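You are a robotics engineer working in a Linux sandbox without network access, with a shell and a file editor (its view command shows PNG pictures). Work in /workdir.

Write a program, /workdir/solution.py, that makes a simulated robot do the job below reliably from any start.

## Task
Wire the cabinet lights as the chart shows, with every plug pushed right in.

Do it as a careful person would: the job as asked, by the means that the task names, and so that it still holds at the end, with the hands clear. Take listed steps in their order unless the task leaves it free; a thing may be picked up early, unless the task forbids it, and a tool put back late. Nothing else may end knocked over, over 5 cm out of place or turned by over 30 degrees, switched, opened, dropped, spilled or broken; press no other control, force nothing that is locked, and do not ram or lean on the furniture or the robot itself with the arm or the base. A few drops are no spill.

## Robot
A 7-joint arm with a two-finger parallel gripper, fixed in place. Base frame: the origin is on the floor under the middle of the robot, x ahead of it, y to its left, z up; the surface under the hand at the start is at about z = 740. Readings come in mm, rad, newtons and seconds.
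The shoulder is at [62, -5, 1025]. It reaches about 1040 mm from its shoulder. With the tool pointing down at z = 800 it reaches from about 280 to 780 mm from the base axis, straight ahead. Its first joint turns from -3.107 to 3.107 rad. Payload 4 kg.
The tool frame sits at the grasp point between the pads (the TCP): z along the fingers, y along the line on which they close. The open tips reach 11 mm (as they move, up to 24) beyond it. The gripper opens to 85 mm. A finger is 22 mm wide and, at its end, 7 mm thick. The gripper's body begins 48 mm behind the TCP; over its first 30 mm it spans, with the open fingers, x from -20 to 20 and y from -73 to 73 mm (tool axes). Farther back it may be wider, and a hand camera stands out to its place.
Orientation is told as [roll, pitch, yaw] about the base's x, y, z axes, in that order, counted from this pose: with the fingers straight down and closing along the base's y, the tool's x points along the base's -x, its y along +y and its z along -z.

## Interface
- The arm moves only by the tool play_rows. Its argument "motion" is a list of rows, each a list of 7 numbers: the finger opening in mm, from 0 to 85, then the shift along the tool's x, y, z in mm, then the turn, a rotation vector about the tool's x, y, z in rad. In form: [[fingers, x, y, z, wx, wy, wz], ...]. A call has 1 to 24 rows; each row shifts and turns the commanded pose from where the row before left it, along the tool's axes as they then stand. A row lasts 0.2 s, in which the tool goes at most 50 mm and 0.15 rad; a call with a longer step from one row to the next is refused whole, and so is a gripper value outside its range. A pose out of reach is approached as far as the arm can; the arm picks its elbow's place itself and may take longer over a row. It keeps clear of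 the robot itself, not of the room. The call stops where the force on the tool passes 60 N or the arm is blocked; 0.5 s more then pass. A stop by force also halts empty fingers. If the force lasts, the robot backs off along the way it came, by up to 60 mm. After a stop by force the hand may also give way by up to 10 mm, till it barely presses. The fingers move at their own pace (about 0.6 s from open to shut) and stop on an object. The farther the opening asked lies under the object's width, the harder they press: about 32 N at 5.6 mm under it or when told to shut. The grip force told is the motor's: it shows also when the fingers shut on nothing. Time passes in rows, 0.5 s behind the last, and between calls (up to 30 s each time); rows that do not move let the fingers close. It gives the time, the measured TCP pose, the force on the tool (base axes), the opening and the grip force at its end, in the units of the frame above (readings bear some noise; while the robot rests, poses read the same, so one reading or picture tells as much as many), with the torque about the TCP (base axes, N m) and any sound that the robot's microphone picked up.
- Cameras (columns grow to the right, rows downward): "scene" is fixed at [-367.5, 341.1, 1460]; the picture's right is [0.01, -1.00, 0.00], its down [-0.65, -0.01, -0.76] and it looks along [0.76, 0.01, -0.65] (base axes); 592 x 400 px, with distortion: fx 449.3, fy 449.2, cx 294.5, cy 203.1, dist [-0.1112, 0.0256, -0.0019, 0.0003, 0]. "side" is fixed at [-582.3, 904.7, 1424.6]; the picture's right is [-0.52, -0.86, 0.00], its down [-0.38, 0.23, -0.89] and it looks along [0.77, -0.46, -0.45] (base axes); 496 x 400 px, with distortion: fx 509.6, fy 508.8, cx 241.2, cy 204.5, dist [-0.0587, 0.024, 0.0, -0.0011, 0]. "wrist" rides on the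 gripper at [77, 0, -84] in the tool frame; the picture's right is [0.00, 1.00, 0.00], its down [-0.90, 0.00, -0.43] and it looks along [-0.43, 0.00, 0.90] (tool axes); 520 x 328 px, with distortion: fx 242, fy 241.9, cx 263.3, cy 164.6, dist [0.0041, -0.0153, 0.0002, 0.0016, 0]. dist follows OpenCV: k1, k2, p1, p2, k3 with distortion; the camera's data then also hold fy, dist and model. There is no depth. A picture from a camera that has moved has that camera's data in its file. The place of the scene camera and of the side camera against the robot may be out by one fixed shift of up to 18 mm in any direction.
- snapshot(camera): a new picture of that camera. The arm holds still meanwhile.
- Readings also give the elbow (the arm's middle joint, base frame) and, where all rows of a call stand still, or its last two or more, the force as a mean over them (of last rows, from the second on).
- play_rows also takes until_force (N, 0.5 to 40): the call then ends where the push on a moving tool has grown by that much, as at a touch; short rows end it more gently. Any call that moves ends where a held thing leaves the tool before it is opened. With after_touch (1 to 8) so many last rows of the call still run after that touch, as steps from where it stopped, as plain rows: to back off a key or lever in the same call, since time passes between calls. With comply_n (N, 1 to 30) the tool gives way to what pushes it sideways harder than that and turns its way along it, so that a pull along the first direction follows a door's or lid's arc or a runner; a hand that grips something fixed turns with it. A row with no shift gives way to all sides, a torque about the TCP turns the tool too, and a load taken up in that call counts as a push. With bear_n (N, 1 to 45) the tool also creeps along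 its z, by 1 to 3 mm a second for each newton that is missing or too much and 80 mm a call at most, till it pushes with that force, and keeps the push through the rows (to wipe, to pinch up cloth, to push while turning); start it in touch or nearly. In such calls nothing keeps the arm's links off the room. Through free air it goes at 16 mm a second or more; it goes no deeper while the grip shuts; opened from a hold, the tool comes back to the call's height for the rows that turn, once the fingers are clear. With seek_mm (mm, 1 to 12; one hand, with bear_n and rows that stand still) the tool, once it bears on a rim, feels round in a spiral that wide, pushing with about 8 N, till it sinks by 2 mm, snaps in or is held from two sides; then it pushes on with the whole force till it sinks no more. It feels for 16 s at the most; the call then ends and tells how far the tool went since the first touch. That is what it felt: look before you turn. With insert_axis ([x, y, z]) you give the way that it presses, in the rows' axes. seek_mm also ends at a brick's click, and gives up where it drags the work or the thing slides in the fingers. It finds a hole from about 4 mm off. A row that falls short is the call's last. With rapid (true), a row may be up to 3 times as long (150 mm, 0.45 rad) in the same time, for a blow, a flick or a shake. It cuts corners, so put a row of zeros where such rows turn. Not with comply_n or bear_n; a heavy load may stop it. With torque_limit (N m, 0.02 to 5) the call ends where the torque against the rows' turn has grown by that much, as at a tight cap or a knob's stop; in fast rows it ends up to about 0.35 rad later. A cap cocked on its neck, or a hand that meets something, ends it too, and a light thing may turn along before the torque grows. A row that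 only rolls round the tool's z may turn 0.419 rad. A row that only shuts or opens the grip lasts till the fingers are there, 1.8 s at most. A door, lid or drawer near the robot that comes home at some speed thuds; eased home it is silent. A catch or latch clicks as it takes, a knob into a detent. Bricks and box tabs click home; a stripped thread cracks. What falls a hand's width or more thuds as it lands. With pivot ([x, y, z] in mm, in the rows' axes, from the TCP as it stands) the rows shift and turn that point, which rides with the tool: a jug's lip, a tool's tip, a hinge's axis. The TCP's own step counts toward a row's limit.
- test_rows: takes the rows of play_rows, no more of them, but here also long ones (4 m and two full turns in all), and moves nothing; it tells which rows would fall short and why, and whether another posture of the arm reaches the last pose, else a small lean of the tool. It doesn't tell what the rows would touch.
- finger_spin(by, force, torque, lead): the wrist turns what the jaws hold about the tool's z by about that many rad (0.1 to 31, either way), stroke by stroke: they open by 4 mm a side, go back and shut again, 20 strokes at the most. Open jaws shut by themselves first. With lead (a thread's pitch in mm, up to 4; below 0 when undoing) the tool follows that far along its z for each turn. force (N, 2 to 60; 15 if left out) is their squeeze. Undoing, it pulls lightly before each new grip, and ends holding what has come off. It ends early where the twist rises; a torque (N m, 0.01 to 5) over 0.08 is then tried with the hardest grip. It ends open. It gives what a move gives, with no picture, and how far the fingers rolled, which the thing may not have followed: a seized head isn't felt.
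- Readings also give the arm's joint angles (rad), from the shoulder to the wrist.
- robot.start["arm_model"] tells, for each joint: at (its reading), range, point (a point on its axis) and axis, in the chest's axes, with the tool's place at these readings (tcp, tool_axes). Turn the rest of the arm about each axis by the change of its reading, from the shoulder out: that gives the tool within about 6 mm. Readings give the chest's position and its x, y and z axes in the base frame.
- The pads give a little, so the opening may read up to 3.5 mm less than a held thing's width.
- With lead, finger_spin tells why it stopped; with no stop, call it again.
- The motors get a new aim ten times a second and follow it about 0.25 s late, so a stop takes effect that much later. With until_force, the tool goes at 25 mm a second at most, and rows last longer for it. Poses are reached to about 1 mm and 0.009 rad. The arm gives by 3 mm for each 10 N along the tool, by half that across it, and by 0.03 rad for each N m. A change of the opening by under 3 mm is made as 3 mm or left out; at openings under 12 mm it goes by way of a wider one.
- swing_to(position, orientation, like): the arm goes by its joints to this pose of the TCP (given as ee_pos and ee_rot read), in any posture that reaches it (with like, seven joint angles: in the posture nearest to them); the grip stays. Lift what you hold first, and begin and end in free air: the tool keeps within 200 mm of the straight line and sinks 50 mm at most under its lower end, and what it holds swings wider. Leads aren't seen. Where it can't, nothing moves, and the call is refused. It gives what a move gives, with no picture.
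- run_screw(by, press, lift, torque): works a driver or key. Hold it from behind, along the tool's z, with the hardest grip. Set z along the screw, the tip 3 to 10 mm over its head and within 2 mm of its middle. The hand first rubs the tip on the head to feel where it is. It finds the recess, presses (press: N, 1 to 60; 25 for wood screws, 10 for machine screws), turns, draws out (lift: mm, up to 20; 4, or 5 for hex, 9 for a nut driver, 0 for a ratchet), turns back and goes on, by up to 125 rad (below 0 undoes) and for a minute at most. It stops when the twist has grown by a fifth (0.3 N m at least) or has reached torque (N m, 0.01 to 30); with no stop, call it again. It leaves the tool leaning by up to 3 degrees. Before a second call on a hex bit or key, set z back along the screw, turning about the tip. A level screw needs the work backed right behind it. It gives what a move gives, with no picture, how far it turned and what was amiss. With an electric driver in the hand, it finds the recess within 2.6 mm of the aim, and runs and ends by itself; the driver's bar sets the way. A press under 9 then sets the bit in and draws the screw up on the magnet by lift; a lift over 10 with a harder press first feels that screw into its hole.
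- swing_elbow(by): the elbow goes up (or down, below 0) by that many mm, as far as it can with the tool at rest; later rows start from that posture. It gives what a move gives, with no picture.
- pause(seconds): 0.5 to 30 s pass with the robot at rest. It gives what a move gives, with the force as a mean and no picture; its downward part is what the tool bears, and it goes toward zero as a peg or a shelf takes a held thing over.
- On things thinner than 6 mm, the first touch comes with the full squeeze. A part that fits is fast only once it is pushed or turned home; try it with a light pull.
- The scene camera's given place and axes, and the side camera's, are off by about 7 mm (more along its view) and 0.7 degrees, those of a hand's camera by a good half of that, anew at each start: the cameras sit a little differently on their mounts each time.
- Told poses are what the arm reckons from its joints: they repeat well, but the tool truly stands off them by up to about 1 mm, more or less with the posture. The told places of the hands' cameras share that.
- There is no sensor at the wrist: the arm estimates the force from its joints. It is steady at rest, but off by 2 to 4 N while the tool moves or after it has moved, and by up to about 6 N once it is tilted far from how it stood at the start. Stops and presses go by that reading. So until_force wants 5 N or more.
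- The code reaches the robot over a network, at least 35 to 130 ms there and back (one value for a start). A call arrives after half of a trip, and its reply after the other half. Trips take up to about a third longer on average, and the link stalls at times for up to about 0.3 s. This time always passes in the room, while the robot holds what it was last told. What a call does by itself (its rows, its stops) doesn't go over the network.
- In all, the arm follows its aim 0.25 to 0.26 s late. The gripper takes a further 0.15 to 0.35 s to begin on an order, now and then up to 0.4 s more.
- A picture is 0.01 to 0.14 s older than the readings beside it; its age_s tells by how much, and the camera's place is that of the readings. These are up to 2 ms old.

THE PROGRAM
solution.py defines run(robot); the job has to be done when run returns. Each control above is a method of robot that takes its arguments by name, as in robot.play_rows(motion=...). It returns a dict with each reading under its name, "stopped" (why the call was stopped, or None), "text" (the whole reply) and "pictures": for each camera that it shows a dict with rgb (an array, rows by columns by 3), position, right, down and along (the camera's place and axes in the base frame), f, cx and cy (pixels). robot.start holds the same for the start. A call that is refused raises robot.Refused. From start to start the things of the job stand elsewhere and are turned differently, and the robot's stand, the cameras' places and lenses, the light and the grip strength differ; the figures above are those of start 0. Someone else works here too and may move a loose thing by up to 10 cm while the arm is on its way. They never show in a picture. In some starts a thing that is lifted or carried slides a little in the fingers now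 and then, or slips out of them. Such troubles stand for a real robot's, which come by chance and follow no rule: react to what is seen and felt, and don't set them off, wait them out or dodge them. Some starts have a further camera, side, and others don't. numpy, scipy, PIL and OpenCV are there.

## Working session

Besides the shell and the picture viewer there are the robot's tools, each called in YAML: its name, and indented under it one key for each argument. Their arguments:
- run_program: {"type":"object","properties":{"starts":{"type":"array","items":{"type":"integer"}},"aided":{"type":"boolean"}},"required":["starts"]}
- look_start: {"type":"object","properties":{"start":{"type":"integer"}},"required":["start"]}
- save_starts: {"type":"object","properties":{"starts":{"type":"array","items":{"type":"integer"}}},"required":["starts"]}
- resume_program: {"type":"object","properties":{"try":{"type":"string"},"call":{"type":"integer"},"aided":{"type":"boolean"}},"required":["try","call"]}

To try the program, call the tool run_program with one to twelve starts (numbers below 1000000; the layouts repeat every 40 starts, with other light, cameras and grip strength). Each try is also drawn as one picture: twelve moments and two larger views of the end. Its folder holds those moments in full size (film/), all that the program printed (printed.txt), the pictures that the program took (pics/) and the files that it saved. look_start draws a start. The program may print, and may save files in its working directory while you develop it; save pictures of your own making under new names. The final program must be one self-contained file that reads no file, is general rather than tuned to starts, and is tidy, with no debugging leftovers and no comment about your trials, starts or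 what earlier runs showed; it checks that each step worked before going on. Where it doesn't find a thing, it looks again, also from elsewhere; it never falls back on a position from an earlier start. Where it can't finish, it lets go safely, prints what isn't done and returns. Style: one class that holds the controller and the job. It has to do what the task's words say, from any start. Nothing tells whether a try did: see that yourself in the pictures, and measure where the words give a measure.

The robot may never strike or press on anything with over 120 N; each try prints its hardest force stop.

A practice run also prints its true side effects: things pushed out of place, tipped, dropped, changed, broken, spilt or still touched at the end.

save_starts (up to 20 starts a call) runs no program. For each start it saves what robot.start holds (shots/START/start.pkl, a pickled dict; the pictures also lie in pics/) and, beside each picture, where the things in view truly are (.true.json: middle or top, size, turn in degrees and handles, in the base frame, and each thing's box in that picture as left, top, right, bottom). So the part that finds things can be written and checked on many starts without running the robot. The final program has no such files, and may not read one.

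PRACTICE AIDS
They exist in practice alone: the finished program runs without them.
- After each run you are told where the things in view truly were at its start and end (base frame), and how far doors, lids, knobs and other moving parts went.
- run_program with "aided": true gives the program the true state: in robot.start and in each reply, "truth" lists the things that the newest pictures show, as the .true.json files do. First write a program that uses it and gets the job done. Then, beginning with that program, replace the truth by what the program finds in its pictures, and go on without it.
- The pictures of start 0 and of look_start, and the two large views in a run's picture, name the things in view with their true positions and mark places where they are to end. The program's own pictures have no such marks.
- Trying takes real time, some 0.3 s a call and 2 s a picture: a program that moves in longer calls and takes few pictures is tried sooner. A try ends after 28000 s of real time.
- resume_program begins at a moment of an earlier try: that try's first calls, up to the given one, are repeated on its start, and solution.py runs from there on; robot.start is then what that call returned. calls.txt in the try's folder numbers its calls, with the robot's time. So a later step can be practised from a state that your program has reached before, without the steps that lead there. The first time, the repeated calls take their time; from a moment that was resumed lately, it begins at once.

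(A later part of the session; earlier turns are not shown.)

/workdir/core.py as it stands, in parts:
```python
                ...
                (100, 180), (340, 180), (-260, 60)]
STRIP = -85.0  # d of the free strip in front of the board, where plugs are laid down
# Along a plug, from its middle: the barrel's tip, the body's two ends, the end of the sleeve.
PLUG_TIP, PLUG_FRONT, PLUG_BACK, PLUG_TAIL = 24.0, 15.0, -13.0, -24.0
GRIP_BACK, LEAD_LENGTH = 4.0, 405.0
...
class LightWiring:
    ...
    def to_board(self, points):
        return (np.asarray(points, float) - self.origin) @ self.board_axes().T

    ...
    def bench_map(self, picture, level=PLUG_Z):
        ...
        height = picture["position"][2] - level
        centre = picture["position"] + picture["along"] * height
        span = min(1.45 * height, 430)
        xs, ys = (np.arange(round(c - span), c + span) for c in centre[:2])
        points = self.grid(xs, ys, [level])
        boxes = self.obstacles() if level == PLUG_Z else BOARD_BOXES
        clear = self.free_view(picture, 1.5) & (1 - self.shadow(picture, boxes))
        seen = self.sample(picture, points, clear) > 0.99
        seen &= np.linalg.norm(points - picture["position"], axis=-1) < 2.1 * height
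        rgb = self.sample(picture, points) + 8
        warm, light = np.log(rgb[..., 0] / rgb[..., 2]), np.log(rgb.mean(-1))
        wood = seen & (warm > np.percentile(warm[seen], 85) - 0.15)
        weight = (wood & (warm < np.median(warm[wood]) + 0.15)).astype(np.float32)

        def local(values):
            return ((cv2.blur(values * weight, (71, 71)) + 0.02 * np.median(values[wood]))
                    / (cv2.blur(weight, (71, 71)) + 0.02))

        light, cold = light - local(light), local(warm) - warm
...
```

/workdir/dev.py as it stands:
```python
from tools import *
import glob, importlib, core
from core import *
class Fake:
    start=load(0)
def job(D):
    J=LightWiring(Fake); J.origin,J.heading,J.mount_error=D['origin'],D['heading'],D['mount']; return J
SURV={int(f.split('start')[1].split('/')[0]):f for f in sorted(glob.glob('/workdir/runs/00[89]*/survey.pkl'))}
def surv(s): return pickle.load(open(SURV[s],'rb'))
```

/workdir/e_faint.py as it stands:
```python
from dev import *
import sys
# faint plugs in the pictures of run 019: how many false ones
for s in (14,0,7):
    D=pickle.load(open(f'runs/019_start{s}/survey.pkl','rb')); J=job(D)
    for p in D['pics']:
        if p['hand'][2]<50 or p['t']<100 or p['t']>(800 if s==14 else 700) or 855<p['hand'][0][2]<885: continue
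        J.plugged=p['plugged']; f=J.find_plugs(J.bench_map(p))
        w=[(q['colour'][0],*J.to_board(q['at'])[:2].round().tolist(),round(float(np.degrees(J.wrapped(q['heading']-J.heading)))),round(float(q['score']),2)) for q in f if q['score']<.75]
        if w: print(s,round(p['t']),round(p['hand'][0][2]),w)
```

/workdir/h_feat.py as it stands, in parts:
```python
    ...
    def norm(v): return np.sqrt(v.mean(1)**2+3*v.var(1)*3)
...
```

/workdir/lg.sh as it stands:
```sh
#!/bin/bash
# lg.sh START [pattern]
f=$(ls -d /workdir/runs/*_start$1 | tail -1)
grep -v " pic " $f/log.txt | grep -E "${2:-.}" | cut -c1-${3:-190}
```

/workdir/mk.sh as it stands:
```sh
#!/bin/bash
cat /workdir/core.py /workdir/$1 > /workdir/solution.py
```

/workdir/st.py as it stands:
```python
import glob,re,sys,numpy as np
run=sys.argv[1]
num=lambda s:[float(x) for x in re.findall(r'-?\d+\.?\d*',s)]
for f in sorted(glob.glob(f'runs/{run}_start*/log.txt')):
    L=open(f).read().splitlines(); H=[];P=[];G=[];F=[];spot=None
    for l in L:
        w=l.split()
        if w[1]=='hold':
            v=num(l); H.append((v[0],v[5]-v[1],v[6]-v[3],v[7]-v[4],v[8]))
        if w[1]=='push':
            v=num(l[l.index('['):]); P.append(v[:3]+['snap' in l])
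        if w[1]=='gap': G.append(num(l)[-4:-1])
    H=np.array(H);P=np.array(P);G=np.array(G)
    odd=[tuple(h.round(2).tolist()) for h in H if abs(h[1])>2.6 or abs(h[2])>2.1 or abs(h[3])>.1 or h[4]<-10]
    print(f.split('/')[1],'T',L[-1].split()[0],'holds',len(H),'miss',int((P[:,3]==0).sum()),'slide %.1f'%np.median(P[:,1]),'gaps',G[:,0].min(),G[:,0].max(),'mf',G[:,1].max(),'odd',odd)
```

```bash
cd /workdir && python - <<'E'
s=open('core.py').read()
def rep(a,b,n=1):
    global s
    assert s.count(a)==n,(s.count(a),a)
    s=s.replace(a,b)
rep('''STRIP = -85.0  # d of the free strip in front of the board, where plugs are laid down
''','''STRIP = -85.0  # d of the free strip in front of the board, where plugs are laid down
BENCH_EDGE = -185.0
''')
rep('''        seen &= np.linalg.norm(points - picture["position"], axis=-1) < 2.1 * height
''','''        seen &= np.linalg.norm(points - picture["position"], axis=-1) < 2.1 * height
        seen &= self.to_board(points)[..., 1] > BENCH_EDGE + 2
''')
open('core.py','w').write(s)
E
./mk.sh t_job.py; python e_faint.py | head -20
```

```text
14 118 956 [('g', 389.0, 157.0, -3, 0.64)]
14 182 841 [('b', 88.0, -69.0, 49, 0.5)]
14 229 896 [('g', 262.0, -93.0, -137, 0.62)]
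14 282 896 [('g', 233.0, -81.0, -119, 0.64)]
14 335 896 [('g', 265.0, -79.0, -134, 0.74)]
14 387 896 [('g', 248.0, -83.0, -131, 0.59)]
14 390 896 [('g', 245.0, -82.0, -127, 0.61)]
14 394 895 [('g', 251.0, -83.0, -132, 0.62)]
14 449 895 [('g', 303.0, -74.0, -148, 0.74)]
14 502 896 [('g', 292.0, -76.0, -143, 0.74)]
0 472 896 [('w', 396.0, -91.0, -10, 0.75)]
7 472 955 [('g', 523.0, 97.0, -17, 0.7)]
7 476 842 [('g', 525.0, 99.0, -18, 0.73)]
7 609 895 [('w', 702.0, 54.0, 11, 0.68)]
```

run_program:
  starts: [0,14,7,52,53,56,57,58,59,60,61,63]

```text
start 0: the program ran to its end; ended at 490 s after 237 calls; force stops 0; side effects: none; picture: runs/020_start0/film.png
truly, at the start (base frame, mm): black light lead middle [165.0, 384.0, 743.0]; black light plug middle [187.0, 499.0, 747.0], turned -22.0 degrees; black light plug middle [228.0, 482.0, 747.0], turned -22.0 degrees; grey light lead middle [638.0, 120.0, 743.0]; grey light plug middle [708.0, 213.0, 747.0], turned -48.0 degrees; grey light plug middle [737.0, 180.0, 747.0], turned -48.0 degrees; white light lead middle [185.0, 526.0, 743.0]; white light plug middle [264.0, 583.0, 747.0], turned -38.0 degrees; white light plug middle [299.0, 557.0, 747.0], turned -38.0 degrees; white light lead middle [638.0, 8.0, 743.0]; white light plug middle [700.0, 106.0, 747.0], turned -43.0 degrees; white light plug middle [732.0, 76.0, 747.0], turned -43.0 degrees; white light lead middle [777.0, -72.0, 743.0]; white light plug middle [827.0, 33.0, 747.0], turned -37.0 degrees; white light plug middle [863.0, 6.0, 747.0], turned -37.0 degrees; wiring chart middle [557.0, 614.0, 873.0], turned -46.0 degrees
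truly, at the end (base frame, mm): black light lead middle [163.0, 335.0, 764.0]; black light plug middle [230.0, 421.0, 789.0], turned -45.0 degrees; black light plug middle [266.0, 385.0, 789.0], turned -45.0 degrees; grey light lead middle [228.0, 268.0, 773.0]; grey light plug middle [321.0, 330.0, 789.0], turned 135.0 degrees; grey light plug middle [292.0, 360.0, 789.0], turned -45.0 degrees; white light lead middle [321.0, 188.0, 774.0]; white light plug middle [347.0, 304.0, 789.0], turned -45.0 degrees; white light plug middle [433.0, 219.0, 789.0], turned -44.0 degrees; white light lead middle [357.0, 148.0, 767.0]; white light plug middle [475.0, 176.0, 789.0], turned 135.0 degrees; white light plug middle [372.0, 279.0, 789.0], turned -45.0 degrees; white light lead middle [387.0, 120.0, 768.0]; white light plug middle [519.0, 133.0, 789.0], turned -157.0 degrees; white light plug middle [398.0, 254.0, 789.0], turned -45.0 degrees; wiring chart middle [557.0, 614.0, 873.0], turned -46.0 degrees
plugged 10 pics 45

start 14: the program ran to its end; ended at 889 s after 419 calls; force stops 0; side effects: none; picture: runs/020_start14/film.png
truly, at the start (base frame, mm): black light lead middle [134.0, 526.0, 743.0]; black light plug middle [152.0, 641.0, 747.0], turned -19.0 degrees; black light plug middle [193.0, 626.0, 747.0], turned -20.0 degrees; grey light lead middle [584.0, 274.0, 751.0]; grey light plug middle [555.0, 335.0, 747.0], turned -51.0 degrees; grey light plug middle [583.0, 301.0, 747.0], turned -51.0 degrees; white light lead middle [124.0, 669.0, 743.0]; white light plug middle [149.0, 782.0, 747.0], turned -22.0 degrees; white light plug middle [190.0, 765.0, 747.0], turned -23.0 degrees; white light lead middle [586.0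, 184.0, 743.0]; white light plug middle [688.0, 240.0, 747.0], turned -72.0 degrees; white light plug middle [702.0, 198.0, 747.0], turned -72.0 degrees; white light lead middle [672.0, 18.0, 743.0]; white light plug middle [730.0, 118.0, 747.0], turned -41.0 degrees; white light plug middle [763.0, 89.0, 747.0], turned -41.0 degrees
truly, at the end (base frame, mm): black light lead middle [98.0, 402.0, 769.0]; black light plug middle [196.0, 456.0, 789.0], turned -119.0 degrees; black light plug middle [160.0, 492.0, 789.0], turned -45.0 degrees; grey light lead middle [175.0, 354.0, 774.0]; grey light plug middle [251.0, 401.0, 789.0], turned 49.0 degrees; grey light plug middle [221.0, 430.0, 789.0], turned 135.0 degrees; white light lead middle [315.0, 192.0, 766.0]; white light plug middle [448.0, 203.0, 789.0], turned 135.0 degrees; white light plug middle [327.0, 324.0, 789.0], turned -45.0 degrees; white light lead middle [239.0, 260.0, 763.0]; white light plug middle [276.0, 375.0, 789.0], turned -45.0 degrees; white light plug middle [362.0, 290.0, 789.0], turned -45.0 degrees; white light lead middle [276.0, 225.0, 765.0]; white light plug middle [302.0, 350.0, 789.0], turned -45.0 degrees; white light plug middle [405.0, 246.0, 789.0], turned -45.0 degrees; wiring chart middle [483.0, 645.0, 873.0], turned -57.0 degrees
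grey lead: the lead couldn't be carried on (stopped in row 1: the force on the tool changed by as much as was asked; the commanded pose now lies on the row's line, as far along as the tool got)
grey lead: the lead couldn't be carried on (stopped in row 9: the force on the tool changed by as much as was asked; the commanded pose now lies on the row's line, as far along as the tool got)
grey lead: the lead doesn't lie as it was seen
grey lead: the lead doesn't lie as it was seen
grey lead: the lead couldn't be carried on (stopped in row 2: the force on the tool changed by as much as was asked; the commanded pose now lies on the row's line, as far along as the tool got)
posture [0.81, 0.567, 0.932, 1.847, -0.543, 0.998, -2.004] None [-0.  0. -0.]
posture [0.806, 0.574, 0.935, 1.838, -0.541, 1.012, -2.004] None [-0. -1.  0.]
plugged 10 pics 99

start 7: the program ran to its end; ended at 452 s after 214 calls; force stops 0; side effects: none; picture: runs/020_start7/film.png
truly, at the start (base frame, mm): black light lead middle [390.0, 280.0, 743.0]; black light plug middle [506.0, 283.0, 747.0], turned -99.0 degrees; black light plug middle [499.0, 239.0, 747.0], turned -99.0 degrees; grey light lead middle [417.0, -284.0, 743.0]; grey light plug middle [533.0, -298.0, 747.0], turned -108.0 degrees; grey light plug middle [519.0, -340.0, 747.0], turned -108.0 degrees; white light lead middle [463.0, 300.0, 743.0]; white light plug middle [580.0, 304.0, 747.0], turned -98.0 degrees; white light plug middle [571.0, 261.0, 747.0], turned -98.0 degrees; white light lead middle [510.0, -361.0, 743.0]; white light plug middle [629.0, -368.0, 747.0], turned -123.0 degrees; white light plug middle [606.0, -405.0, 747.0], turned -123.0 degrees; white light lead middle [371.0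, -564.0, 743.0]; white light plug middle [477.0, -517.0, 747.0], turned -77.0 degrees; white light plug middle [487.0, -560.0, 747.0], turned -77.0 degrees; wiring chart middle [776.0, 49.0, 873.0], turned -86.0 degrees
truly, at the end (base frame, mm): black light lead middle [301.0, 174.0, 769.0]; black light plug middle [411.0, 185.0, 789.0], turned -90.0 degrees; black light plug middle [410.0, 134.0, 789.0], turned 156.0 degrees; grey light lead middle [303.0, 90.0, 764.0]; grey light plug middle [411.0, 98.0, 789.0], turned -90.0 degrees; grey light plug middle [411.0, 56.0, 789.0], turned -90.0 degrees; white light lead middle [305.0, -84.0, 763.0]; white light plug middle [411.0, -16.0, 789.0], turned -90.0 degrees; white light plug middle [411.0, -162.0, 789.0], turned -90.0 degrees; white light lead middle [308.0, -62.0, 764.0]; white light plug middle [411.0, 20.0, 789.0], turned -90.0 degrees; white light plug middle [411.0, -101.0, 789.0], turned -90.0 degrees; white light lead middle [306.0, -135.0, 765.0]; white light plug middle [411.0, -52.0, 789.0], turned -90.0 degrees; white light plug middle [411.0, -223.0, 789.0], turned -90.0 degrees; wiring chart middle [776.0, 49.0, 873.0], turned -86.0 degrees
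plugged 10 pics 40

start 52: the program ran to its end; ended at 586 s after 274 calls; force stops 0; side effects: none; picture: runs/020_start52/film.png
truly, at the start (base frame, mm): black light lead middle [143.0, 523.0, 743.0]; black light plug middle [223.0, 608.0, 747.0], turned -54.0 degrees; black light plug middle [249.0, 572.0, 747.0], turned -54.0 degrees; grey light lead middle [508.0, 85.0, 742.0]; grey light plug middle [562.0, 189.0, 747.0], turned -38.0 degrees; grey light plug middle [597.0, 161.0, 747.0], turned -38.0 degrees; white light lead middle [195.0, 730.0, 743.0]; white light plug middle [302.0, 775.0, 747.0], turned -78.0 degrees; white light plug middle [311.0, 732.0, 747.0], turned -78.0 degrees; white light lead middle [603.0, 31.0, 743.0]; white light plug middle [695.0, 102.0, 747.0], turned -63.0 degrees; white light plug middle [715.0, 62.0, 747.0], turned -63.0 degrees; white light lead middle [778.0, 133.0, 743.0]; white light plug middle [813.0, 245.0, 747.0], turned -32.0 degrees; white light plug middle [851.0, 221.0, 747.0], turned -32.0 degrees
truly, at the end (base frame, mm): black light lead middle [235.0, 404.0, 764.0]; black light plug middle [301.0, 492.0, 789.0], turned -45.0 degrees; black light plug middle [337.0, 456.0, 789.0], turned -45.0 degrees; grey light lead middle [299.0, 338.0, 773.0]; grey light plug middle [392.0, 401.0, 789.0], turned 135.0 degrees; grey light plug middle [363.0, 430.0, 789.0], turned -45.0 degrees; white light lead middle [452.0, 199.0, 762.0]; white light plug middle [469.0, 324.0, 789.0], turned -126.0 degrees; white light plug middle [589.0, 203.0, 789.0], turned -45.0 degrees; white light lead middle [402.0, 245.0, 772.0]; white light plug middle [418.0, 375.0, 789.0], turned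 -45.0 degrees; white light plug middle [503.0, 289.0, 789.0], turned -45.0 degrees; white light lead middle [433.0, 215.0, 770.0]; white light plug middle [546.0, 246.0, 789.0], turned 135.0 degrees; white light plug middle [443.0, 350.0, 789.0], turned -45.0 degrees; wiring chart middle [717.0, 568.0, 873.0], turned -37.0 degrees
push light 2 0 None [-0.7 -0.9 -2.2]
push light 2 0 None [-0.7 -0.8 -1.5]
push light 2 0 None [-0.6 -2.6 -3.3]
push light 2 0 None [-0.8 -0.5 -1.9]
push light 2 2.5 None [ 0.3 -7.4  2.4]
plugged 10 pics 51

start 53: the program ran to its end; ended at 433 s after 214 calls; force stops 0; side effects: none; picture: runs/020_start53/film.png
truly, at the start (base frame, mm): black light lead middle [363.0, 233.0, 743.0]; black light plug middle [480.0, 233.0, 747.0], turned -101.0 degrees; black light plug middle [471.0, 190.0, 747.0], turned -101.0 degrees; grey light lead middle [513.0, -343.0, 742.0]; grey light plug middle [630.0, -346.0, 747.0], turned -106.0 degrees; grey light plug middle [617.0, -388.0, 747.0], turned -106.0 degrees; white light lead middle [458.0, 288.0, 743.0]; white light plug middle [565.0, 331.0, 747.0], turned -79.0 degrees; white light plug middle [574.0, 288.0, 747.0], turned -79.0 degrees; white light lead middle [408.0, -389.0, 743.0]; white light plug middle [520.0, -419.0, 747.0], turned -116.0 degrees; white light plug middle [501.0, -459.0, 747.0], turned -116.0 degrees; white light lead middle [289.0, -531.0, 743.0]; white light plug middle [403.0, -553.0, 747.0], turned -112.0 degrees; white light plug middle [387.0, -594.0, 747.0], turned -112.0 degrees; wiring chart middle [727.0, -84.0, 873.0], turned -75.0 degrees
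truly, at the end (base frame, mm): black light lead middle [301.0, 124.0, 768.0]; black light plug middle [411.0, 135.0, 789.0], turned -90.0 degrees; black light plug middle [411.0, 84.0, 789.0], turned -24.0 degrees; grey light lead middle [308.0, 36.0, 764.0]; grey light plug middle [410.0, 6.0, 789.0], turned 3.0 degrees; grey light plug middle [411.0, 48.0, 789.0], turned -90.0 degrees; white light lead middle [303.0, -85.0, 763.0]; white light plug middle [411.0, -30.0, 789.0], turned -90.0 degrees; white light plug middle [411.0, -151.0, 789.0], turned -90.0 degrees; white light lead middle [305.0, -135.0, 763.0]; white light plug middle [410.0, -66.0, 789.0], turned -90.0 degrees; white light plug middle [411.0, -212.0, 789.0], turned -90.0 degrees; white light lead middle [306.0, -185.0, 765.0]; white light plug middle [411.0, -102.0, 789.0], turned -90.0 degrees; white light plug middle [411.0, -273.0, 789.0], turned -90.0 degrees; wiring chart middle [727.0, -84.0, 873.0], turned -75.0 degrees
plugged 10 pics 40

start 56: the program ran to its end; ended at 583 s after 283 calls; force stops 0; side effects: none; picture: runs/020_start56/film.png
truly, at the start (base frame, mm): black light lead middle [196.0, 489.0, 743.0]; black light plug middle [256.0, 589.0, 747.0], turned -42.0 degrees; black light plug middle [289.0, 559.0, 747.0], turned -42.0 degrees; grey light lead middle [598.0, 86.0, 743.0]; grey light plug middle [675.0, 173.0, 747.0], turned -52.0 degrees; grey light plug middle [702.0, 138.0, 747.0], turned -52.0 degrees; white light lead middle [162.0, 675.0, 743.0]; white light plug middle [264.0, 731.0, 747.0], turned -72.0 degrees; white light plug middle [277.0, 689.0, 747.0], turned -72.0 degrees; white light lead middle [668.0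, 43.0, 743.0]; white light plug middle [749.0, 127.0, 747.0], turned -55.0 degrees; white light plug middle [775.0, 90.0, 747.0], turned -55.0 degrees; white light lead middle [824.0, 22.0, 743.0]; white light plug middle [872.0, 128.0, 747.0], turned -35.0 degrees; white light plug middle [908.0, 103.0, 747.0], turned -35.0 degrees
truly, at the end (base frame, mm): black light lead middle [235.0, 404.0, 764.0]; black light plug middle [301.0, 492.0, 789.0], turned -45.0 degrees; black light plug middle [337.0, 456.0, 789.0], turned -45.0 degrees; grey light lead middle [298.0, 339.0, 774.0]; grey light plug middle [392.0, 401.0, 789.0], turned 135.0 degrees; grey light plug middle [363.0, 430.0, 789.0], turned -45.0 degrees; white light lead middle [422.0, 240.0, 769.0]; white light plug middle [503.0, 289.0, 789.0], turned -149.0 degrees; white light plug middle [418.0, 375.0, 789.0], turned -45.0 degrees; white light lead middle [417.0, 227.0, 762.0]; white light plug middle [443.0, 350.0, 789.0], turned -45.0 degrees; white light plug middle [546.0, 246.0, 789.0], turned -45.0 degrees; white light lead middle [472.0, 200.0, 766.0]; white light plug middle [590.0, 203.0, 789.0], turned -2.0 degrees; white light plug middle [469.0, 324.0, 789.0], turned -45.0 degrees; wiring chart middle [607.0, 649.0, 873.0], turned -65.0 degrees
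white lead: the lead doesn't lie as it was seen
white lead: the lead doesn't lie as it was seen
plugged 10 pics 57

start 57: the program ran to its end; ended at 554 s after 258 calls; force stops 0; side effects: none; picture: runs/020_start57/film.png
truly, at the start (base frame, mm): black light lead middle [139.0, 461.0, 743.0]; black light plug middle [176.0, 571.0, 747.0], turned -29.0 degrees; black light plug middle [215.0, 550.0, 747.0], turned -29.0 degrees; grey light lead middle [633.0, 196.0, 743.0]; grey light plug middle [701.0, 290.0, 747.0], turned -47.0 degrees; grey light plug middle [731.0, 258.0, 747.0], turned -47.0 degrees; white light lead middle [30.0, 511.0, 742.0]; white light plug middle [85.0, 613.0, 747.0], turned -39.0 degrees; white light plug middle [119.0, 585.0, 747.0], turned -39.0 degrees; white light lead middle [741.0, 147.0, 744.0]; white light plug middle [810.0, 241.0, 747.0], turned -48.0 degrees; white light plug middle [839.0, 207.0, 747.0], turned -45.0 degrees; white light lead middle [729.0, 113.0, 744.0]; white light plug middle [842.0, 143.0, 747.0], turned -86.0 degrees; white light plug middle [844.0, 95.0, 747.0], turned -82.0 degrees; wiring chart middle [549.0, 570.0, 873.0], turned -47.0 degrees
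truly, at the end (base frame, mm): black light lead middle [165.0, 403.0, 764.0]; black light plug middle [230.0, 492.0, 789.0], turned -45.0 degrees; black light plug middle [266.0, 456.0, 789.0], turned -45.0 degrees; grey light lead middle [229.0, 337.0, 773.0]; grey light plug middle [322.0, 400.0, 789.0], turned 135.0 degrees; grey light plug middle [292.0, 430.0, 789.0], turned -45.0 degrees; white light lead middle [309.0, 260.0, 765.0]; white light plug middle [347.0, 375.0, 789.0], turned -45.0 degrees; white light plug middle [432.0, 290.0, 789.0], turned -45.0 degrees; white light lead middle [348.0, 225.0, 764.0]; white light plug middle [372.0, 350.0, 789.0], turned -45.0 degrees; white light plug middle [476.0, 246.0, 789.0], turned -45.0 degrees; white light lead middle [383.0, 191.0, 766.0]; white light plug middle [398.0, 324.0, 790.0], turned -45.0 degrees; white light plug middle [519.0, 203.0, 789.0], turned -45.0 degrees; wiring chart middle [549.0, 570.0, 873.0], turned -47.0 degrees
plugged 10 pics 46

start 58: the program ran to its end; ended at 444 s after 216 calls; force stops 0; side effects: none; picture: runs/020_start58/film.png
truly, at the start (base frame, mm): black light lead middle [336.0, 276.0, 743.0]; black light plug middle [450.0, 299.0, 747.0], turned -89.0 degrees; black light plug middle [451.0, 255.0, 747.0], turned -89.0 degrees; grey light lead middle [302.0, -300.0, 743.0]; grey light plug middle [403.0, -242.0, 747.0], turned -68.0 degrees; grey light plug middle [418.0, -283.0, 747.0], turned -71.0 degrees; white light lead middle [429.0, 452.0, 743.0]; white light plug middle [539.0, 416.0, 747.0], turned -119.0 degrees; white light plug middle [518.0, 377.0, 747.0], turned -119.0 degrees; white light lead middle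 [283.0, -411.0, 742.0]; white light plug middle [383.0, -386.0, 747.0], turned -95.0 degrees; white light plug middle [408.0, -434.0, 747.0], turned -102.0 degrees; white light lead middle [357.0, -462.0, 743.0]; white light plug middle [475.0, -454.0, 747.0], turned -105.0 degrees; white light plug middle [464.0, -497.0, 747.0], turned -105.0 degrees; wiring chart middle [706.0, -158.0, 873.0], turned -79.0 degrees
truly, at the end (base frame, mm): black light lead middle [302.0, 169.0, 764.0]; black light plug middle [411.0, 185.0, 789.0], turned -90.0 degrees; black light plug middle [411.0, 134.0, 789.0], turned -90.0 degrees; grey light lead middle [301.0, 77.0, 773.0]; grey light plug middle [411.0, 56.0, 789.0], turned 90.0 degrees; grey light plug middle [411.0, 98.0, 789.0], turned -90.0 degrees; white light lead middle [308.0, -46.0, 771.0]; white light plug middle [411.0, -101.0, 789.0], turned 176.0 degrees; white light plug middle [411.0, 20.0, 789.0], turned -90.0 degrees; white light lead middle [308.0, -141.0, 767.0]; white light plug middle [411.0, -223.0, 789.0], turned 90.0 degrees; white light plug middle [411.0, -52.0, 789.0], turned -90.0 degrees; white light lead middle [305.0, -87.0, 769.0]; white light plug middle [411.0, -16.0, 789.0], turned -90.0 degrees; white light plug middle [411.0, -162.0, 789.0], turned 168.0 degrees; wiring chart middle [706.0, -158.0, 873.0], turned -79.0 degrees
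plugged 10 pics 41

start 59: the program ran to its end; ended at 502 s after 235 calls; force stops 0; side effects: none; picture: runs/020_start59/film.png
truly, at the start (base frame, mm): black light lead middle [97.0, 581.0, 743.0]; black light plug middle [123.0, 695.0, 747.0], turned -24.0 degrees; black light plug middle [164.0, 677.0, 747.0], turned -24.0 degrees; grey light lead middle [646.0, 285.0, 744.0]; grey light plug middle [692.0, 390.0, 747.0], turned -35.0 degrees; grey light plug middle [728.0, 365.0, 747.0], turned -35.0 degrees; white light lead middle [175.0, 700.0, 743.0]; white light plug middle [213.0, 810.0, 747.0], turned -30.0 degrees; white light plug middle [251.0, 788.0, 747.0], turned -30.0 degrees; white light lead middle [539.0, 266.0, 743.0]; white light plug middle [648.0, 307.0, 747.0], turned -80.0 degrees; white light plug middle [656.0, 263.0, 747.0], turned -80.0 degrees; white light lead middle [692.0, 178.0, 743.0]; white light plug middle [797.0, 228.0, 747.0], turned -75.0 degrees; white light plug middle [808.0, 185.0, 747.0], turned -75.0 degrees
truly, at the end (base frame, mm): black light lead middle [133.0, 503.0, 774.0]; black light plug middle [231.0, 562.0, 789.0], turned 135.0 degrees; black light plug middle [195.0, 598.0, 790.0], turned -45.0 degrees; grey light lead middle [190.0, 452.0, 763.0]; grey light plug middle [256.0, 536.0, 789.0], turned -45.0 degrees; grey light plug middle [286.0, 507.0, 789.0], turned -45.0 degrees; white light lead middle [358.0, 294.0, 766.0]; white light plug middle [483.0, 309.0, 789.0], turned 33.0 degrees; white light plug middle [362.0, 430.0, 789.0], turned -45.0 degrees; white light lead middle [313.0, 350.0, 769.0]; white light plug middle [397.0, 396.0, 789.0], turned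 136.0 degrees; white light plug middle [311.0, 481.0, 789.0], turned -45.0 degrees; white light lead middle [314.0, 329.0, 763.0]; white light plug middle [337.0, 456.0, 789.0], turned -45.0 degrees; white light plug middle [440.0, 353.0, 789.0], turned -45.0 degrees; wiring chart middle [556.0, 648.0, 873.0], turned -38.0 degrees
plugged 10 pics 44

start 60: the program ran to its end; ended at 485 s after 220 calls; force stops 0; side effects: none; picture: runs/020_start60/film.png
truly, at the start (base frame, mm): black light lead middle [119.0, 441.0, 743.0]; black light plug middle [228.0, 482.0, 747.0], turned -80.0 degrees; black light plug middle [235.0, 438.0, 747.0], turned -80.0 degrees; grey light lead middle [484.0, 80.0, 743.0]; grey light plug middle [574.0, 154.0, 747.0], turned -61.0 degrees; grey light plug middle [595.0, 116.0, 747.0], turned -61.0 degrees; white light lead middle [45.0, 534.0, 743.0]; white light plug middle [97.0, 638.0, 747.0], turned -37.0 degrees; white light plug middle [132.0, 612.0, 747.0], turned -37.0 degrees; white light lead middle [673.0, 155.0, 742.0]; white light plug middle [761.0, 225.0, 747.0], turned -63.0 degrees; white light plug middle [781.0, 186.0, 747.0], turned -63.0 degrees; white light lead middle [561.0, -39.0, 742.0]; white light plug middle [631.0, 54.0, 747.0], turned -48.0 degrees; white light plug middle [660.0, 21.0, 747.0], turned -48.0 degrees; wiring chart middle [645.0, 480.0, 873.0], turned -52.0 degrees
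truly, at the end (base frame, mm): black light lead middle [170.0, 396.0, 773.0]; black light plug middle [266.0, 456.0, 789.0], turned 135.0 degrees; black light plug middle [230.0, 492.0, 789.0], turned -45.0 degrees; grey light lead middle [229.0, 338.0, 773.0]; grey light plug middle [322.0, 401.0, 789.0], turned 135.0 degrees; grey light plug middle [292.0, 430.0, 789.0], turned -45.0 degrees; white light lead middle [381.0, 194.0, 764.0]; white light plug middle [398.0, 324.0, 789.0], turned -45.0 degrees; white light plug middle [519.0, 203.0, 789.0], turned -45.0 degrees; white light lead middle [313.0, 262.0, 759.0]; white light plug middle [347.0, 375.0, 789.0], turned -45.0 degrees; white light plug middle [433.0, 290.0, 789.0], turned -45.0 degrees; white light lead middle [363.0, 217.0, 766.0]; white light plug middle [476.0, 246.0, 789.0], turned 135.0 degrees; white light plug middle [373.0, 350.0, 789.0], turned -45.0 degrees; wiring chart middle [645.0, 480.0, 873.0], turned -52.0 degrees
plugged 10 pics 43

start 61: the program ran to its end; ended at 466 s after 214 calls; force stops 0; side effects: none; picture: runs/020_start61/film.png
truly, at the start (base frame, mm): black light lead middle [105.0, 511.0, 743.0]; black light plug middle [142.0, 621.0, 747.0], turned -30.0 degrees; black light plug middle [181.0, 600.0, 747.0], turned -30.0 degrees; grey light lead middle [625.0, 259.0, 743.0]; grey light plug middle [710.0, 342.0, 747.0], turned -63.0 degrees; grey light plug middle [730.0, 302.0, 747.0], turned -63.0 degrees; white light lead middle [115.0, 660.0, 743.0]; white light plug middle [132.0, 775.0, 747.0], turned -19.0 degrees; white light plug middle [173.0, 761.0, 747.0], turned -19.0 degrees; white light lead middle [550.0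, 206.0, 743.0]; white light plug middle [652.0, 263.0, 747.0], turned -72.0 degrees; white light plug middle [666.0, 221.0, 747.0], turned -72.0 degrees; white light lead middle [702.0, 101.0, 743.0]; white light plug middle [802.0, 161.0, 747.0], turned -70.0 degrees; white light plug middle [817.0, 120.0, 747.0], turned -70.0 degrees
truly, at the end (base frame, mm): black light lead middle [130.0, 438.0, 765.0]; black light plug middle [195.0, 527.0, 789.0], turned -45.0 degrees; black light plug middle [231.0, 491.0, 790.0], turned -45.0 degrees; grey light lead middle [192.0, 378.0, 773.0]; grey light plug middle [286.0, 436.0, 789.0], turned 135.0 degrees; grey light plug middle [256.0, 466.0, 789.0], turned -45.0 degrees; white light lead middle [352.0, 226.0, 765.0]; white light plug middle [483.0, 239.0, 789.0], turned 135.0 degrees; white light plug middle [363.0, 360.0, 789.0], turned -45.0 degrees; white light lead middle [284.0, 288.0, 767.0]; white light plug middle [397.0, 325.0, 789.0], turned 135.0 degrees; white light plug middle [312.0, 410.0, 789.0], turned -45.0 degrees; white light lead middle [310.0, 261.0, 767.0]; white light plug middle [337.0, 385.0, 789.0], turned -45.0 degrees; white light plug middle [440.0, 282.0, 790.0], turned -45.0 degrees; wiring chart middle [550.0, 700.0, 873.0], turned -30.0 degrees
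plugged 10 pics 40

start 63: the program ran to its end; ended at 586 s after 271 calls; force stops 0; side effects: none; picture: runs/020_start63/film.png
truly, at the start (base frame, mm): black light lead middle [140.0, 583.0, 743.0]; black light plug middle [197.0, 689.0, 747.0], turned -39.0 degrees; black light plug middle [229.0, 652.0, 747.0], turned -39.0 degrees; grey light lead middle [711.0, 323.0, 743.0]; grey light plug middle [759.0, 429.0, 747.0], turned -35.0 degrees; grey light plug middle [795.0, 404.0, 747.0], turned -35.0 degrees; white light lead middle [181.0, 677.0, 743.0]; white light plug middle [241.0, 777.0, 747.0], turned -41.0 degrees; white light plug middle [273.0, 747.0, 747.0], turned -41.0 degrees; white light lead middle [620.0, 183.0, 743.0]; white light plug middle [717.0, 247.0, 747.0], turned -67.0 degrees; white light plug middle [734.0, 207.0, 747.0], turned -67.0 degrees; white light lead middle [826.0, 146.0, 743.0]; white light plug middle [867.0, 255.0, 747.0], turned -32.0 degrees; white light plug middle [904.0, 232.0, 747.0], turned -32.0 degrees
truly, at the end (base frame, mm): black light lead middle [200.0, 508.0, 764.0]; black light plug middle [266.0, 598.0, 789.0], turned -45.0 degrees; black light plug middle [302.0, 562.0, 789.0], turned -45.0 degrees; grey light lead middle [279.0, 464.0, 764.0]; grey light plug middle [357.0, 507.0, 789.0], turned 139.0 degrees; grey light plug middle [327.0, 536.0, 789.0], turned 65.0 degrees; white light lead middle [394.0, 325.0, 766.0]; white light plug middle [511.0, 352.0, 789.0], turned 135.0 degrees; white light plug middle [408.0, 456.0, 789.0], turned -45.0 degrees; white light lead middle [382.0, 351.0, 765.0]; white light plug middle [382.0, 481.0, 789.0], turned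 -45.0 degrees; white light plug middle [467.0, 395.0, 788.0], turned -46.0 degrees; white light lead middle [428.0, 307.0, 773.0]; white light plug middle [554.0, 309.0, 789.0], turned -140.0 degrees; white light plug middle [433.0, 430.0, 789.0], turned -45.0 degrees; wiring chart middle [618.0, 703.0, 873.0], turned -60.0 degrees
white lead: the lead couldn't be carried on (stopped in row 3: the held thing left the tool; the commanded pose is now the measured one)
plugged 10 pics 50
```

```bash
cd /workdir; ls runs/020_start52; python st.py 020; ./lg.sh 52 "hold|push|stop|note|MISH|put_down" 150 | awk '$1>340 && $1<520'; echo; ./lg.sh 63 "survey|grasp|spot|put_down|MISH|note|push|hold" 170 | awk '$1>190 && $1<440'
```

```text
calls.txt
film
film.png
log.txt
pics
printed.txt
solution.py
survey.pkl
020_start0 T 488 holds 10 miss 0 slide 0.9 gaps 0.0 0.75 mf 0.019 odd []
020_start14 T 886 holds 11 miss 0 slide 1.3 gaps -1.0 0.75 mf 0.121 odd []
020_start52 T 584 holds 13 miss 5 slide 1.2 gaps -1.25 1.0 mf 0.028 odd [(397.0, -1.9, 0.6, -0.22, -8.3), (570.0, -1.2, -0.9, 0.18, -8.6)]
020_start53 T 432 holds 10 miss 0 slide 1.2 gaps -0.75 0.25 mf 0.032 odd []
020_start56 T 580 holds 11 miss 0 slide 1.3 gaps -1.0 1.0 mf 0.041 odd []
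020_start57 T 553 holds 12 miss 0 slide 1.2 gaps -1.5 1.0 mf 0.018 odd [(249.0, -0.95, 0.9, -0.18, -9.6)]
020_start58 T 442 holds 10 miss 0 slide 0.9 gaps -1.75 1.5 mf 0.062 odd []
020_start59 T 500 holds 10 miss 0 slide 1.2 gaps -0.5 0.5 mf 0.028 odd []
020_start60 T 483 holds 10 miss 0 slide 1.2 gaps -1.25 0.75 mf 0.023 odd []
020_start61 T 464 holds 10 miss 0 slide 0.7 gaps -0.5 0.75 mf 0.018 odd []
020_start63 T 584 holds 10 miss 0 slide 1.2 gaps -0.75 1.0 mf 0.028 odd [(84.0, 0.4, 0.4, -0.12, -4.6), (570.0, -3.5, -1.1, 0.08, -7.7)]
020_start7 T 451 holds 10 miss 0 slide 1.1 gaps -1.25 0.75 mf 0.031 odd []
372 hold [-4.3  0.4 19.9] 0.0 -> -4.75 19.5 0.02 -8.2 14.1
378 stop 28.0 False stopped in row 16: the force on the tool cha [-4. -3. -1.] -0.017
378 push splitter 2 0 snap [-1.1  2.1 -0.3] [-4. -3. -1.] 14.1 [ 0.3  0.9 -0.8  1.6 -2.4 -1.  -0.5]
397 hold [-3.6  0.7 20.4] 0.0 -> -5.5 21.0 -0.22 -8.3 14.1
402 note None stopped in row 15: the force on the tool changed by as much  [346. -16. 809.] [-1.  0. -0.]
402 stop 28.0 False stopped in row 15: the force on the tool cha [-1. -0. -0.] -0.038
402 push light 2 0 None [-0.7 -0.9 -2.2] [-1. -0. -0.] 14.1 [ 0.2  1.1 -0.7  1.1 -2.5 -1.4 -0.1]
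407 note None stopped in row 16: the arm was blocked; the commanded pose i [346. -14. 810.] [-1. -1. -0.]
407 stop 40.0 False stopped in row 16: the arm was blocked; the  [-0. -1. -0.] -0.122
407 push light 2 0 None [-0.7 -0.8 -1.5] [-0. -1. -0.] 14.1 [ 0.3  1.2 -0.7  1.  -2.5 -1.6 -0.1]
410 hold [-5.5  0.  21. ] -0.22 -> -5.75 21.5 -0.22 -9.0 14.1
414 note None stopped in row 12: the force on the tool changed by as much  [346. -18. 808.] [ 6.  7. -8.]
414 stop 28.0 False stopped in row 12: the force on the tool cha [-1.  9. -8.] -0.03
414 push light 2 0 None [-0.6 -2.6 -3.3] [-1.  9. -8.] 14.1 [ 0.2  1.1 -0.7  1.1 -2.5 -1.4 -0.1]
419 note None stopped in row 17: the force on the tool changed by as much  [346. -14. 810.] [-2. -2. -1.]
419 stop 40.0 False stopped in row 17: the force on the tool cha [-1. -3. -1.] -0.11
419 push light 2 0 None [-0.8 -0.5 -1.9] [-1. -3. -1.] 14.1 [ 0.2  1.1 -0.7  1.  -2.5 -1.6 -0.1]
421 hold [-5.8  0.  21.5] -0.22 -> -4.0 21.0 -0.18 -8.9 14.1
426 note None stopped in row 12: the force on the tool changed by as much  [347. -22. 813.] [-1. -1. -1.]
426 stop 28.0 False stopped in row 12: the force on the tool cha [-0. -1. -1.] -0.038
426 push light 2 2.5 None [ 0.3 -7.4  2.4] [-0. -1. -1.] 14.1 [ 0.2  1.1 -0.8  1.2 -2.5 -1.4 -0.1]
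429 hold [-4.  0. 21.] -0.18 -> -3.75 20.5 -0.16 -9.0 14.1
434 stop 28.0 False stopped in row 15: the force on the tool cha [-2. -3. -0.] -0.018
434 push light 2 -2.5 snap [-1.   2.1 -3. ] [-2. -3. -0.] 14.1 [ 0.2  1.1 -0.8  1.2 -2.4 -1.3 -0.1]
487 put_down [238. -86. 855.] True None None 14.1 [-2.  1. -0.]

211 spot [387. -85. 747.]
223 hold [-4.1  0.2 19.9] 0.0 -> -3.0 20.0 0.02 -6.5 14.0
228 push sensor OUT 0 snap [-0.1  0.5 -1.1] [ 1. -3.  0.] 14.0 [ 0.8  1.  -0.8  1.2 -2.4 -1.1 -0.8]
234 survey [385. -83. 896.] [('g', 355.0, -105.0, -34, 0.98), ('w', 609.0, 41.0, -25, 0.86)]
239 survey [ 352. -109.  842.] [('g', 355.0, -105.0, -34, 0.89)]
239 grasp grey [ 355. -105.  747.] [0.19 0.   0.  ] 30 60.1 -0.33
250 hold [-4.3  0.7 20.3] 0.0 -> -4.5 20.0 0.0 -6.6 14.0
256 push splitter IN 0 snap [-0.3  1.2 -0.1] [ 1. -5. -2.] 14.0 [ 0.7  1.  -0.8  1.2 -2.4 -1.2 -0.7]
262 survey [603.  45. 946.] [('w', 567.0, 57.0, -21, 0.99), ('w', 669.0, 169.0, 12, 0.98), ('w', 608.0, 41.0, -22, 0.95), ('w', 711.0, 179.0, 12, 0.94)]
265 survey [565.  53. 842.] [('w', 567.0, 57.0, -22, 0.98), ('w', 608.0, 40.0, -23, 0.96)]
265 grasp white [567.  57. 747.] [6.68 0.   0.  ] 30 10.7 0.24
292 spot [425. -85. 747.]
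302 hold [-4.1  0.1 20. ] 0.0 -> -4.5 19.5 0.02 -7.7 14.0
308 push splitter 1 0 snap [-0.3  1.2 -0.3] [ 0. -3. -0.] 14.0 [ 0.6  1.  -0.8  1.3 -2.4 -1.1 -0.7]
313 survey [425. -82. 896.] [('w', 411.0, -83.0, -59, 0.96)]
317 survey [407. -85. 842.] [('w', 411.0, -83.0, -60, 0.98)]
317 grasp white [411. -83. 747.] [6.02 0.   0.  ] 30 28.1 -0.49
328 hold [-3.7  0.3 20.1] 0.0 -> -4.75 20.5 0.02 -8.3 14.0
334 push light 1 0 snap [-0.2  2.2 -1.1] [-1. -2. -0.] 14.0 [ 0.4  1.  -0.8  1.4 -2.4 -1.1 -0.5]
339 survey [-75.  76. 960.] [('w', -101.0, 95.0, -1, 0.98), ('w', -144.0, 95.0, 5, 0.97)]
343 survey [-101.   83.  843.] [('w', -144.0, 95.0, 4, 0.99), ('w', -100.0, 95.0, -1, 0.99)]
343 grasp white [-100.   95.  747.] [0.77 0.3  0.  ] 30 8.4 0.57
369 spot [481. -85. 747.]
385 hold [-4.3 -0.1 22.9] 0.3 -> -4.5 23.0 0.24 -5.6 14.0
390 push splitter 2 0 snap [0.1 0.4 0. ] [ 1. -3.  1.] 14.0 [ 0.5  0.9 -0.7  1.6 -2.2 -0.8 -0.9]
396 survey [481. -83. 896.] [('w', 438.0, -102.0, -55, 0.95)]
399 survey [ 435. -104.  842.] [('w', 438.0, -102.0, -56, 0.96)]
399 grasp white [ 438. -102.  747.] [6.1 0.  0. ] 30 47.2 -0.47
411 hold [-3.7 -0.2 20.2] 0.0 -> -3.25 20.0 0.0 -8.2 14.0
416 push light 2 0 snap [ 0.   1.  -0.4] [ 0. -2. -0.] 14.0 [ 0.3  1.  -0.8  1.3 -2.4 -1.1 -0.4]
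422 survey [627. 125. 972.] [('w', 669.0, 168.0, 12, 0.96), ('w', 712.0, 179.0, 13, 0.95)]
426 survey [671. 153. 846.] [('w', 668.0, 169.0, 13, 0.97), ('w', 711.0, 179.0, 12, 0.93)]
426 grasp white [668. 169. 747.] [ 7.29  0.5  -0.1 ] 30 11.4 2.08
```

```bash
cd /workdir && ./lg.sh 56 "survey|grasp|spot|put_down|MISH|note|push" 210 | awk '$1>190 && $1<500'; grep -h " stop " runs/020_start*/log.txt | awk '{print $3,$4,$5,$9,$10,$11,$12}' | sort | uniq -c
```

```text
192 survey [-146.  109.  951.] [('w', -157.0, 109.0, -26, 0.99), ('w', -196.0, 129.0, -26, 0.98)]
196 survey [-161.  102.  844.] [('w', -196.0, 129.0, -26, 1.0), ('w', -156.0, 109.0, -28, 0.98)]
196 grasp white [-156.  109.  747.] [0.31 0.2  0.  ] 30 10.4 0.43
222 spot [405. -85. 747.]
243 push splitter 1 0 snap [-0.4  0.5 -0.1] [-3. -0.  0.] 14.1 [ 0.4  0.8 -0.7  1.8 -2.3 -0.7 -0.7]
248 survey [405. -82. 895.] [('w', 369.0, -105.0, -64, 0.97), ('w', 620.0, 37.0, -13, 0.91)]
252 survey [ 365. -107.  842.] [('w', 370.0, -106.0, -65, 0.98)]
252 grasp white [ 370. -106.  747.] [5.94 0.   0.  ] 30 48.0 -0.51
269 push light 1 0 snap [-0.4  0.9  0.1] [-0. -1.  0.] 14.1 [ 0.2  1.  -0.8  1.4 -2.4 -1.2 -0.3]
275 survey [608.  37. 950.] [('w', 662.0, 131.0, 9, 0.98), ('w', 575.0, 44.0, -10, 0.98), ('w', 706.0, 139.0, 9, 0.96), ('w', 619.0, 35.0, -10, 0.97)]
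278 survey [575.  40. 842.] [('w', 619.0, 36.0, -11, 0.96), ('w', 575.0, 44.0, -11, 0.98)]
278 grasp white [575.  44. 747.] [0.6 0.  0. ] 30 10.8 0.22
304 spot [441. -85. 747.]
319 push splitter 2 0 snap [-0.3  1.3 -1. ] [-1.  1. -1.] 14.1 [ 0.3  0.9 -0.8  1.6 -2.4 -1.  -0.5]
325 survey [440. -83. 896.] [('w', 427.0, -82.0, -59, 0.97)]
330 survey [423. -84. 842.] [('w', 427.0, -82.0, -59, 0.98)]
330 grasp white [427. -82. 747.] [6.04 0.   0.  ] 30 27.1 -0.47
347 push light 2 0 snap [-0.3  1.3 -0.4] [-0.  0.  0.] 14.1 [ 0.1  1.  -0.8  1.4 -2.4 -1.1 -0.2]
352 survey [615. 105. 967.] [('w', 706.0, 138.0, 9, 0.96), ('w', 662.0, 131.0, 9, 0.96)]
356 survey [666. 113. 844.] [('w', 705.0, 140.0, 8, 0.92), ('w', 661.0, 132.0, 9, 0.93)]
356 grasp white [661. 132. 747.] [0.94 0.6  0.  ] 30 10.7 1.92
382 spot [497. -85. 747.]
390 put_down [236. -87. 856.] True None None 14.1 [-1.  1.  1.]
400 survey [236. -87. 916.] [('w', 237.0, -71.0, 6, 0.93), ('w', 479.0, -89.0, -59, 0.91)]
404 survey [496. -89. 916.] [('w', 476.0, -89.0, -56, 0.96), ('w', 229.0, -71.0, -27, 0.71)]
406 survey [478. -59. 936.] [('w', 477.0, -89.0, -56, 0.98), ('w', 231.0, -72.0, -18, 0.74)]
411 survey [473. -91. 841.] [('w', 477.0, -90.0, -57, 0.97)]
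411 grasp white [477. -90. 747.] [6.08 0.   0.  ] 30 41.3 -0.48
437 spot [537. -85. 747.]
452 push splitter 3 0 snap [-0.5  1.9 -0.6] [-1. -1. -0.] 14.1 [ 0.3  0.9 -0.8  1.5 -2.4 -1.  -0.4]
458 survey [536. -83. 897.] [('w', 323.0, -131.0, -64, 0.7)]
461 survey [437. -83. 895.] []
464 survey [627. -83. 897.] []
468 survey [337. -82. 896.] [('w', 327.0, -130.0, -59, 0.82), ('w', 314.0, -136.0, -43, 0.57), ('g', 299.0, -153.0, -40, 0.47)]
472 survey [ 324. -132.  842.] [('g', 302.0, -150.0, -41, 0.66)]
472 MISHAP the lead doesn't lie as it was seen
472 put_down [ 324. -132.  842.] False None None 55.9 [-1.  0.  2.]
477 survey [536. -83. 896.] [('w', 323.0, -131.0, -64, 0.73)]
479 survey [436. -83. 896.] [('w', 326.0, -130.0, -62, 0.8)]
484 survey [ 323. -131.  842.] []
484 MISHAP the lead doesn't lie as it was seen
484 put_down [ 323. -131.  842.] False None None 56.2 [-0.  1.  1.]
489 survey [537. -83. 895.] [('w', 324.0, -130.0, -64, 0.78)]
499 note pop None [238. -70. 810.] [-0.  1.  1.]
    127 28.0 False stopped the force on the
      1 40.0 False stopped the arm was blocked;
      1 40.0 False stopped the force on the
```

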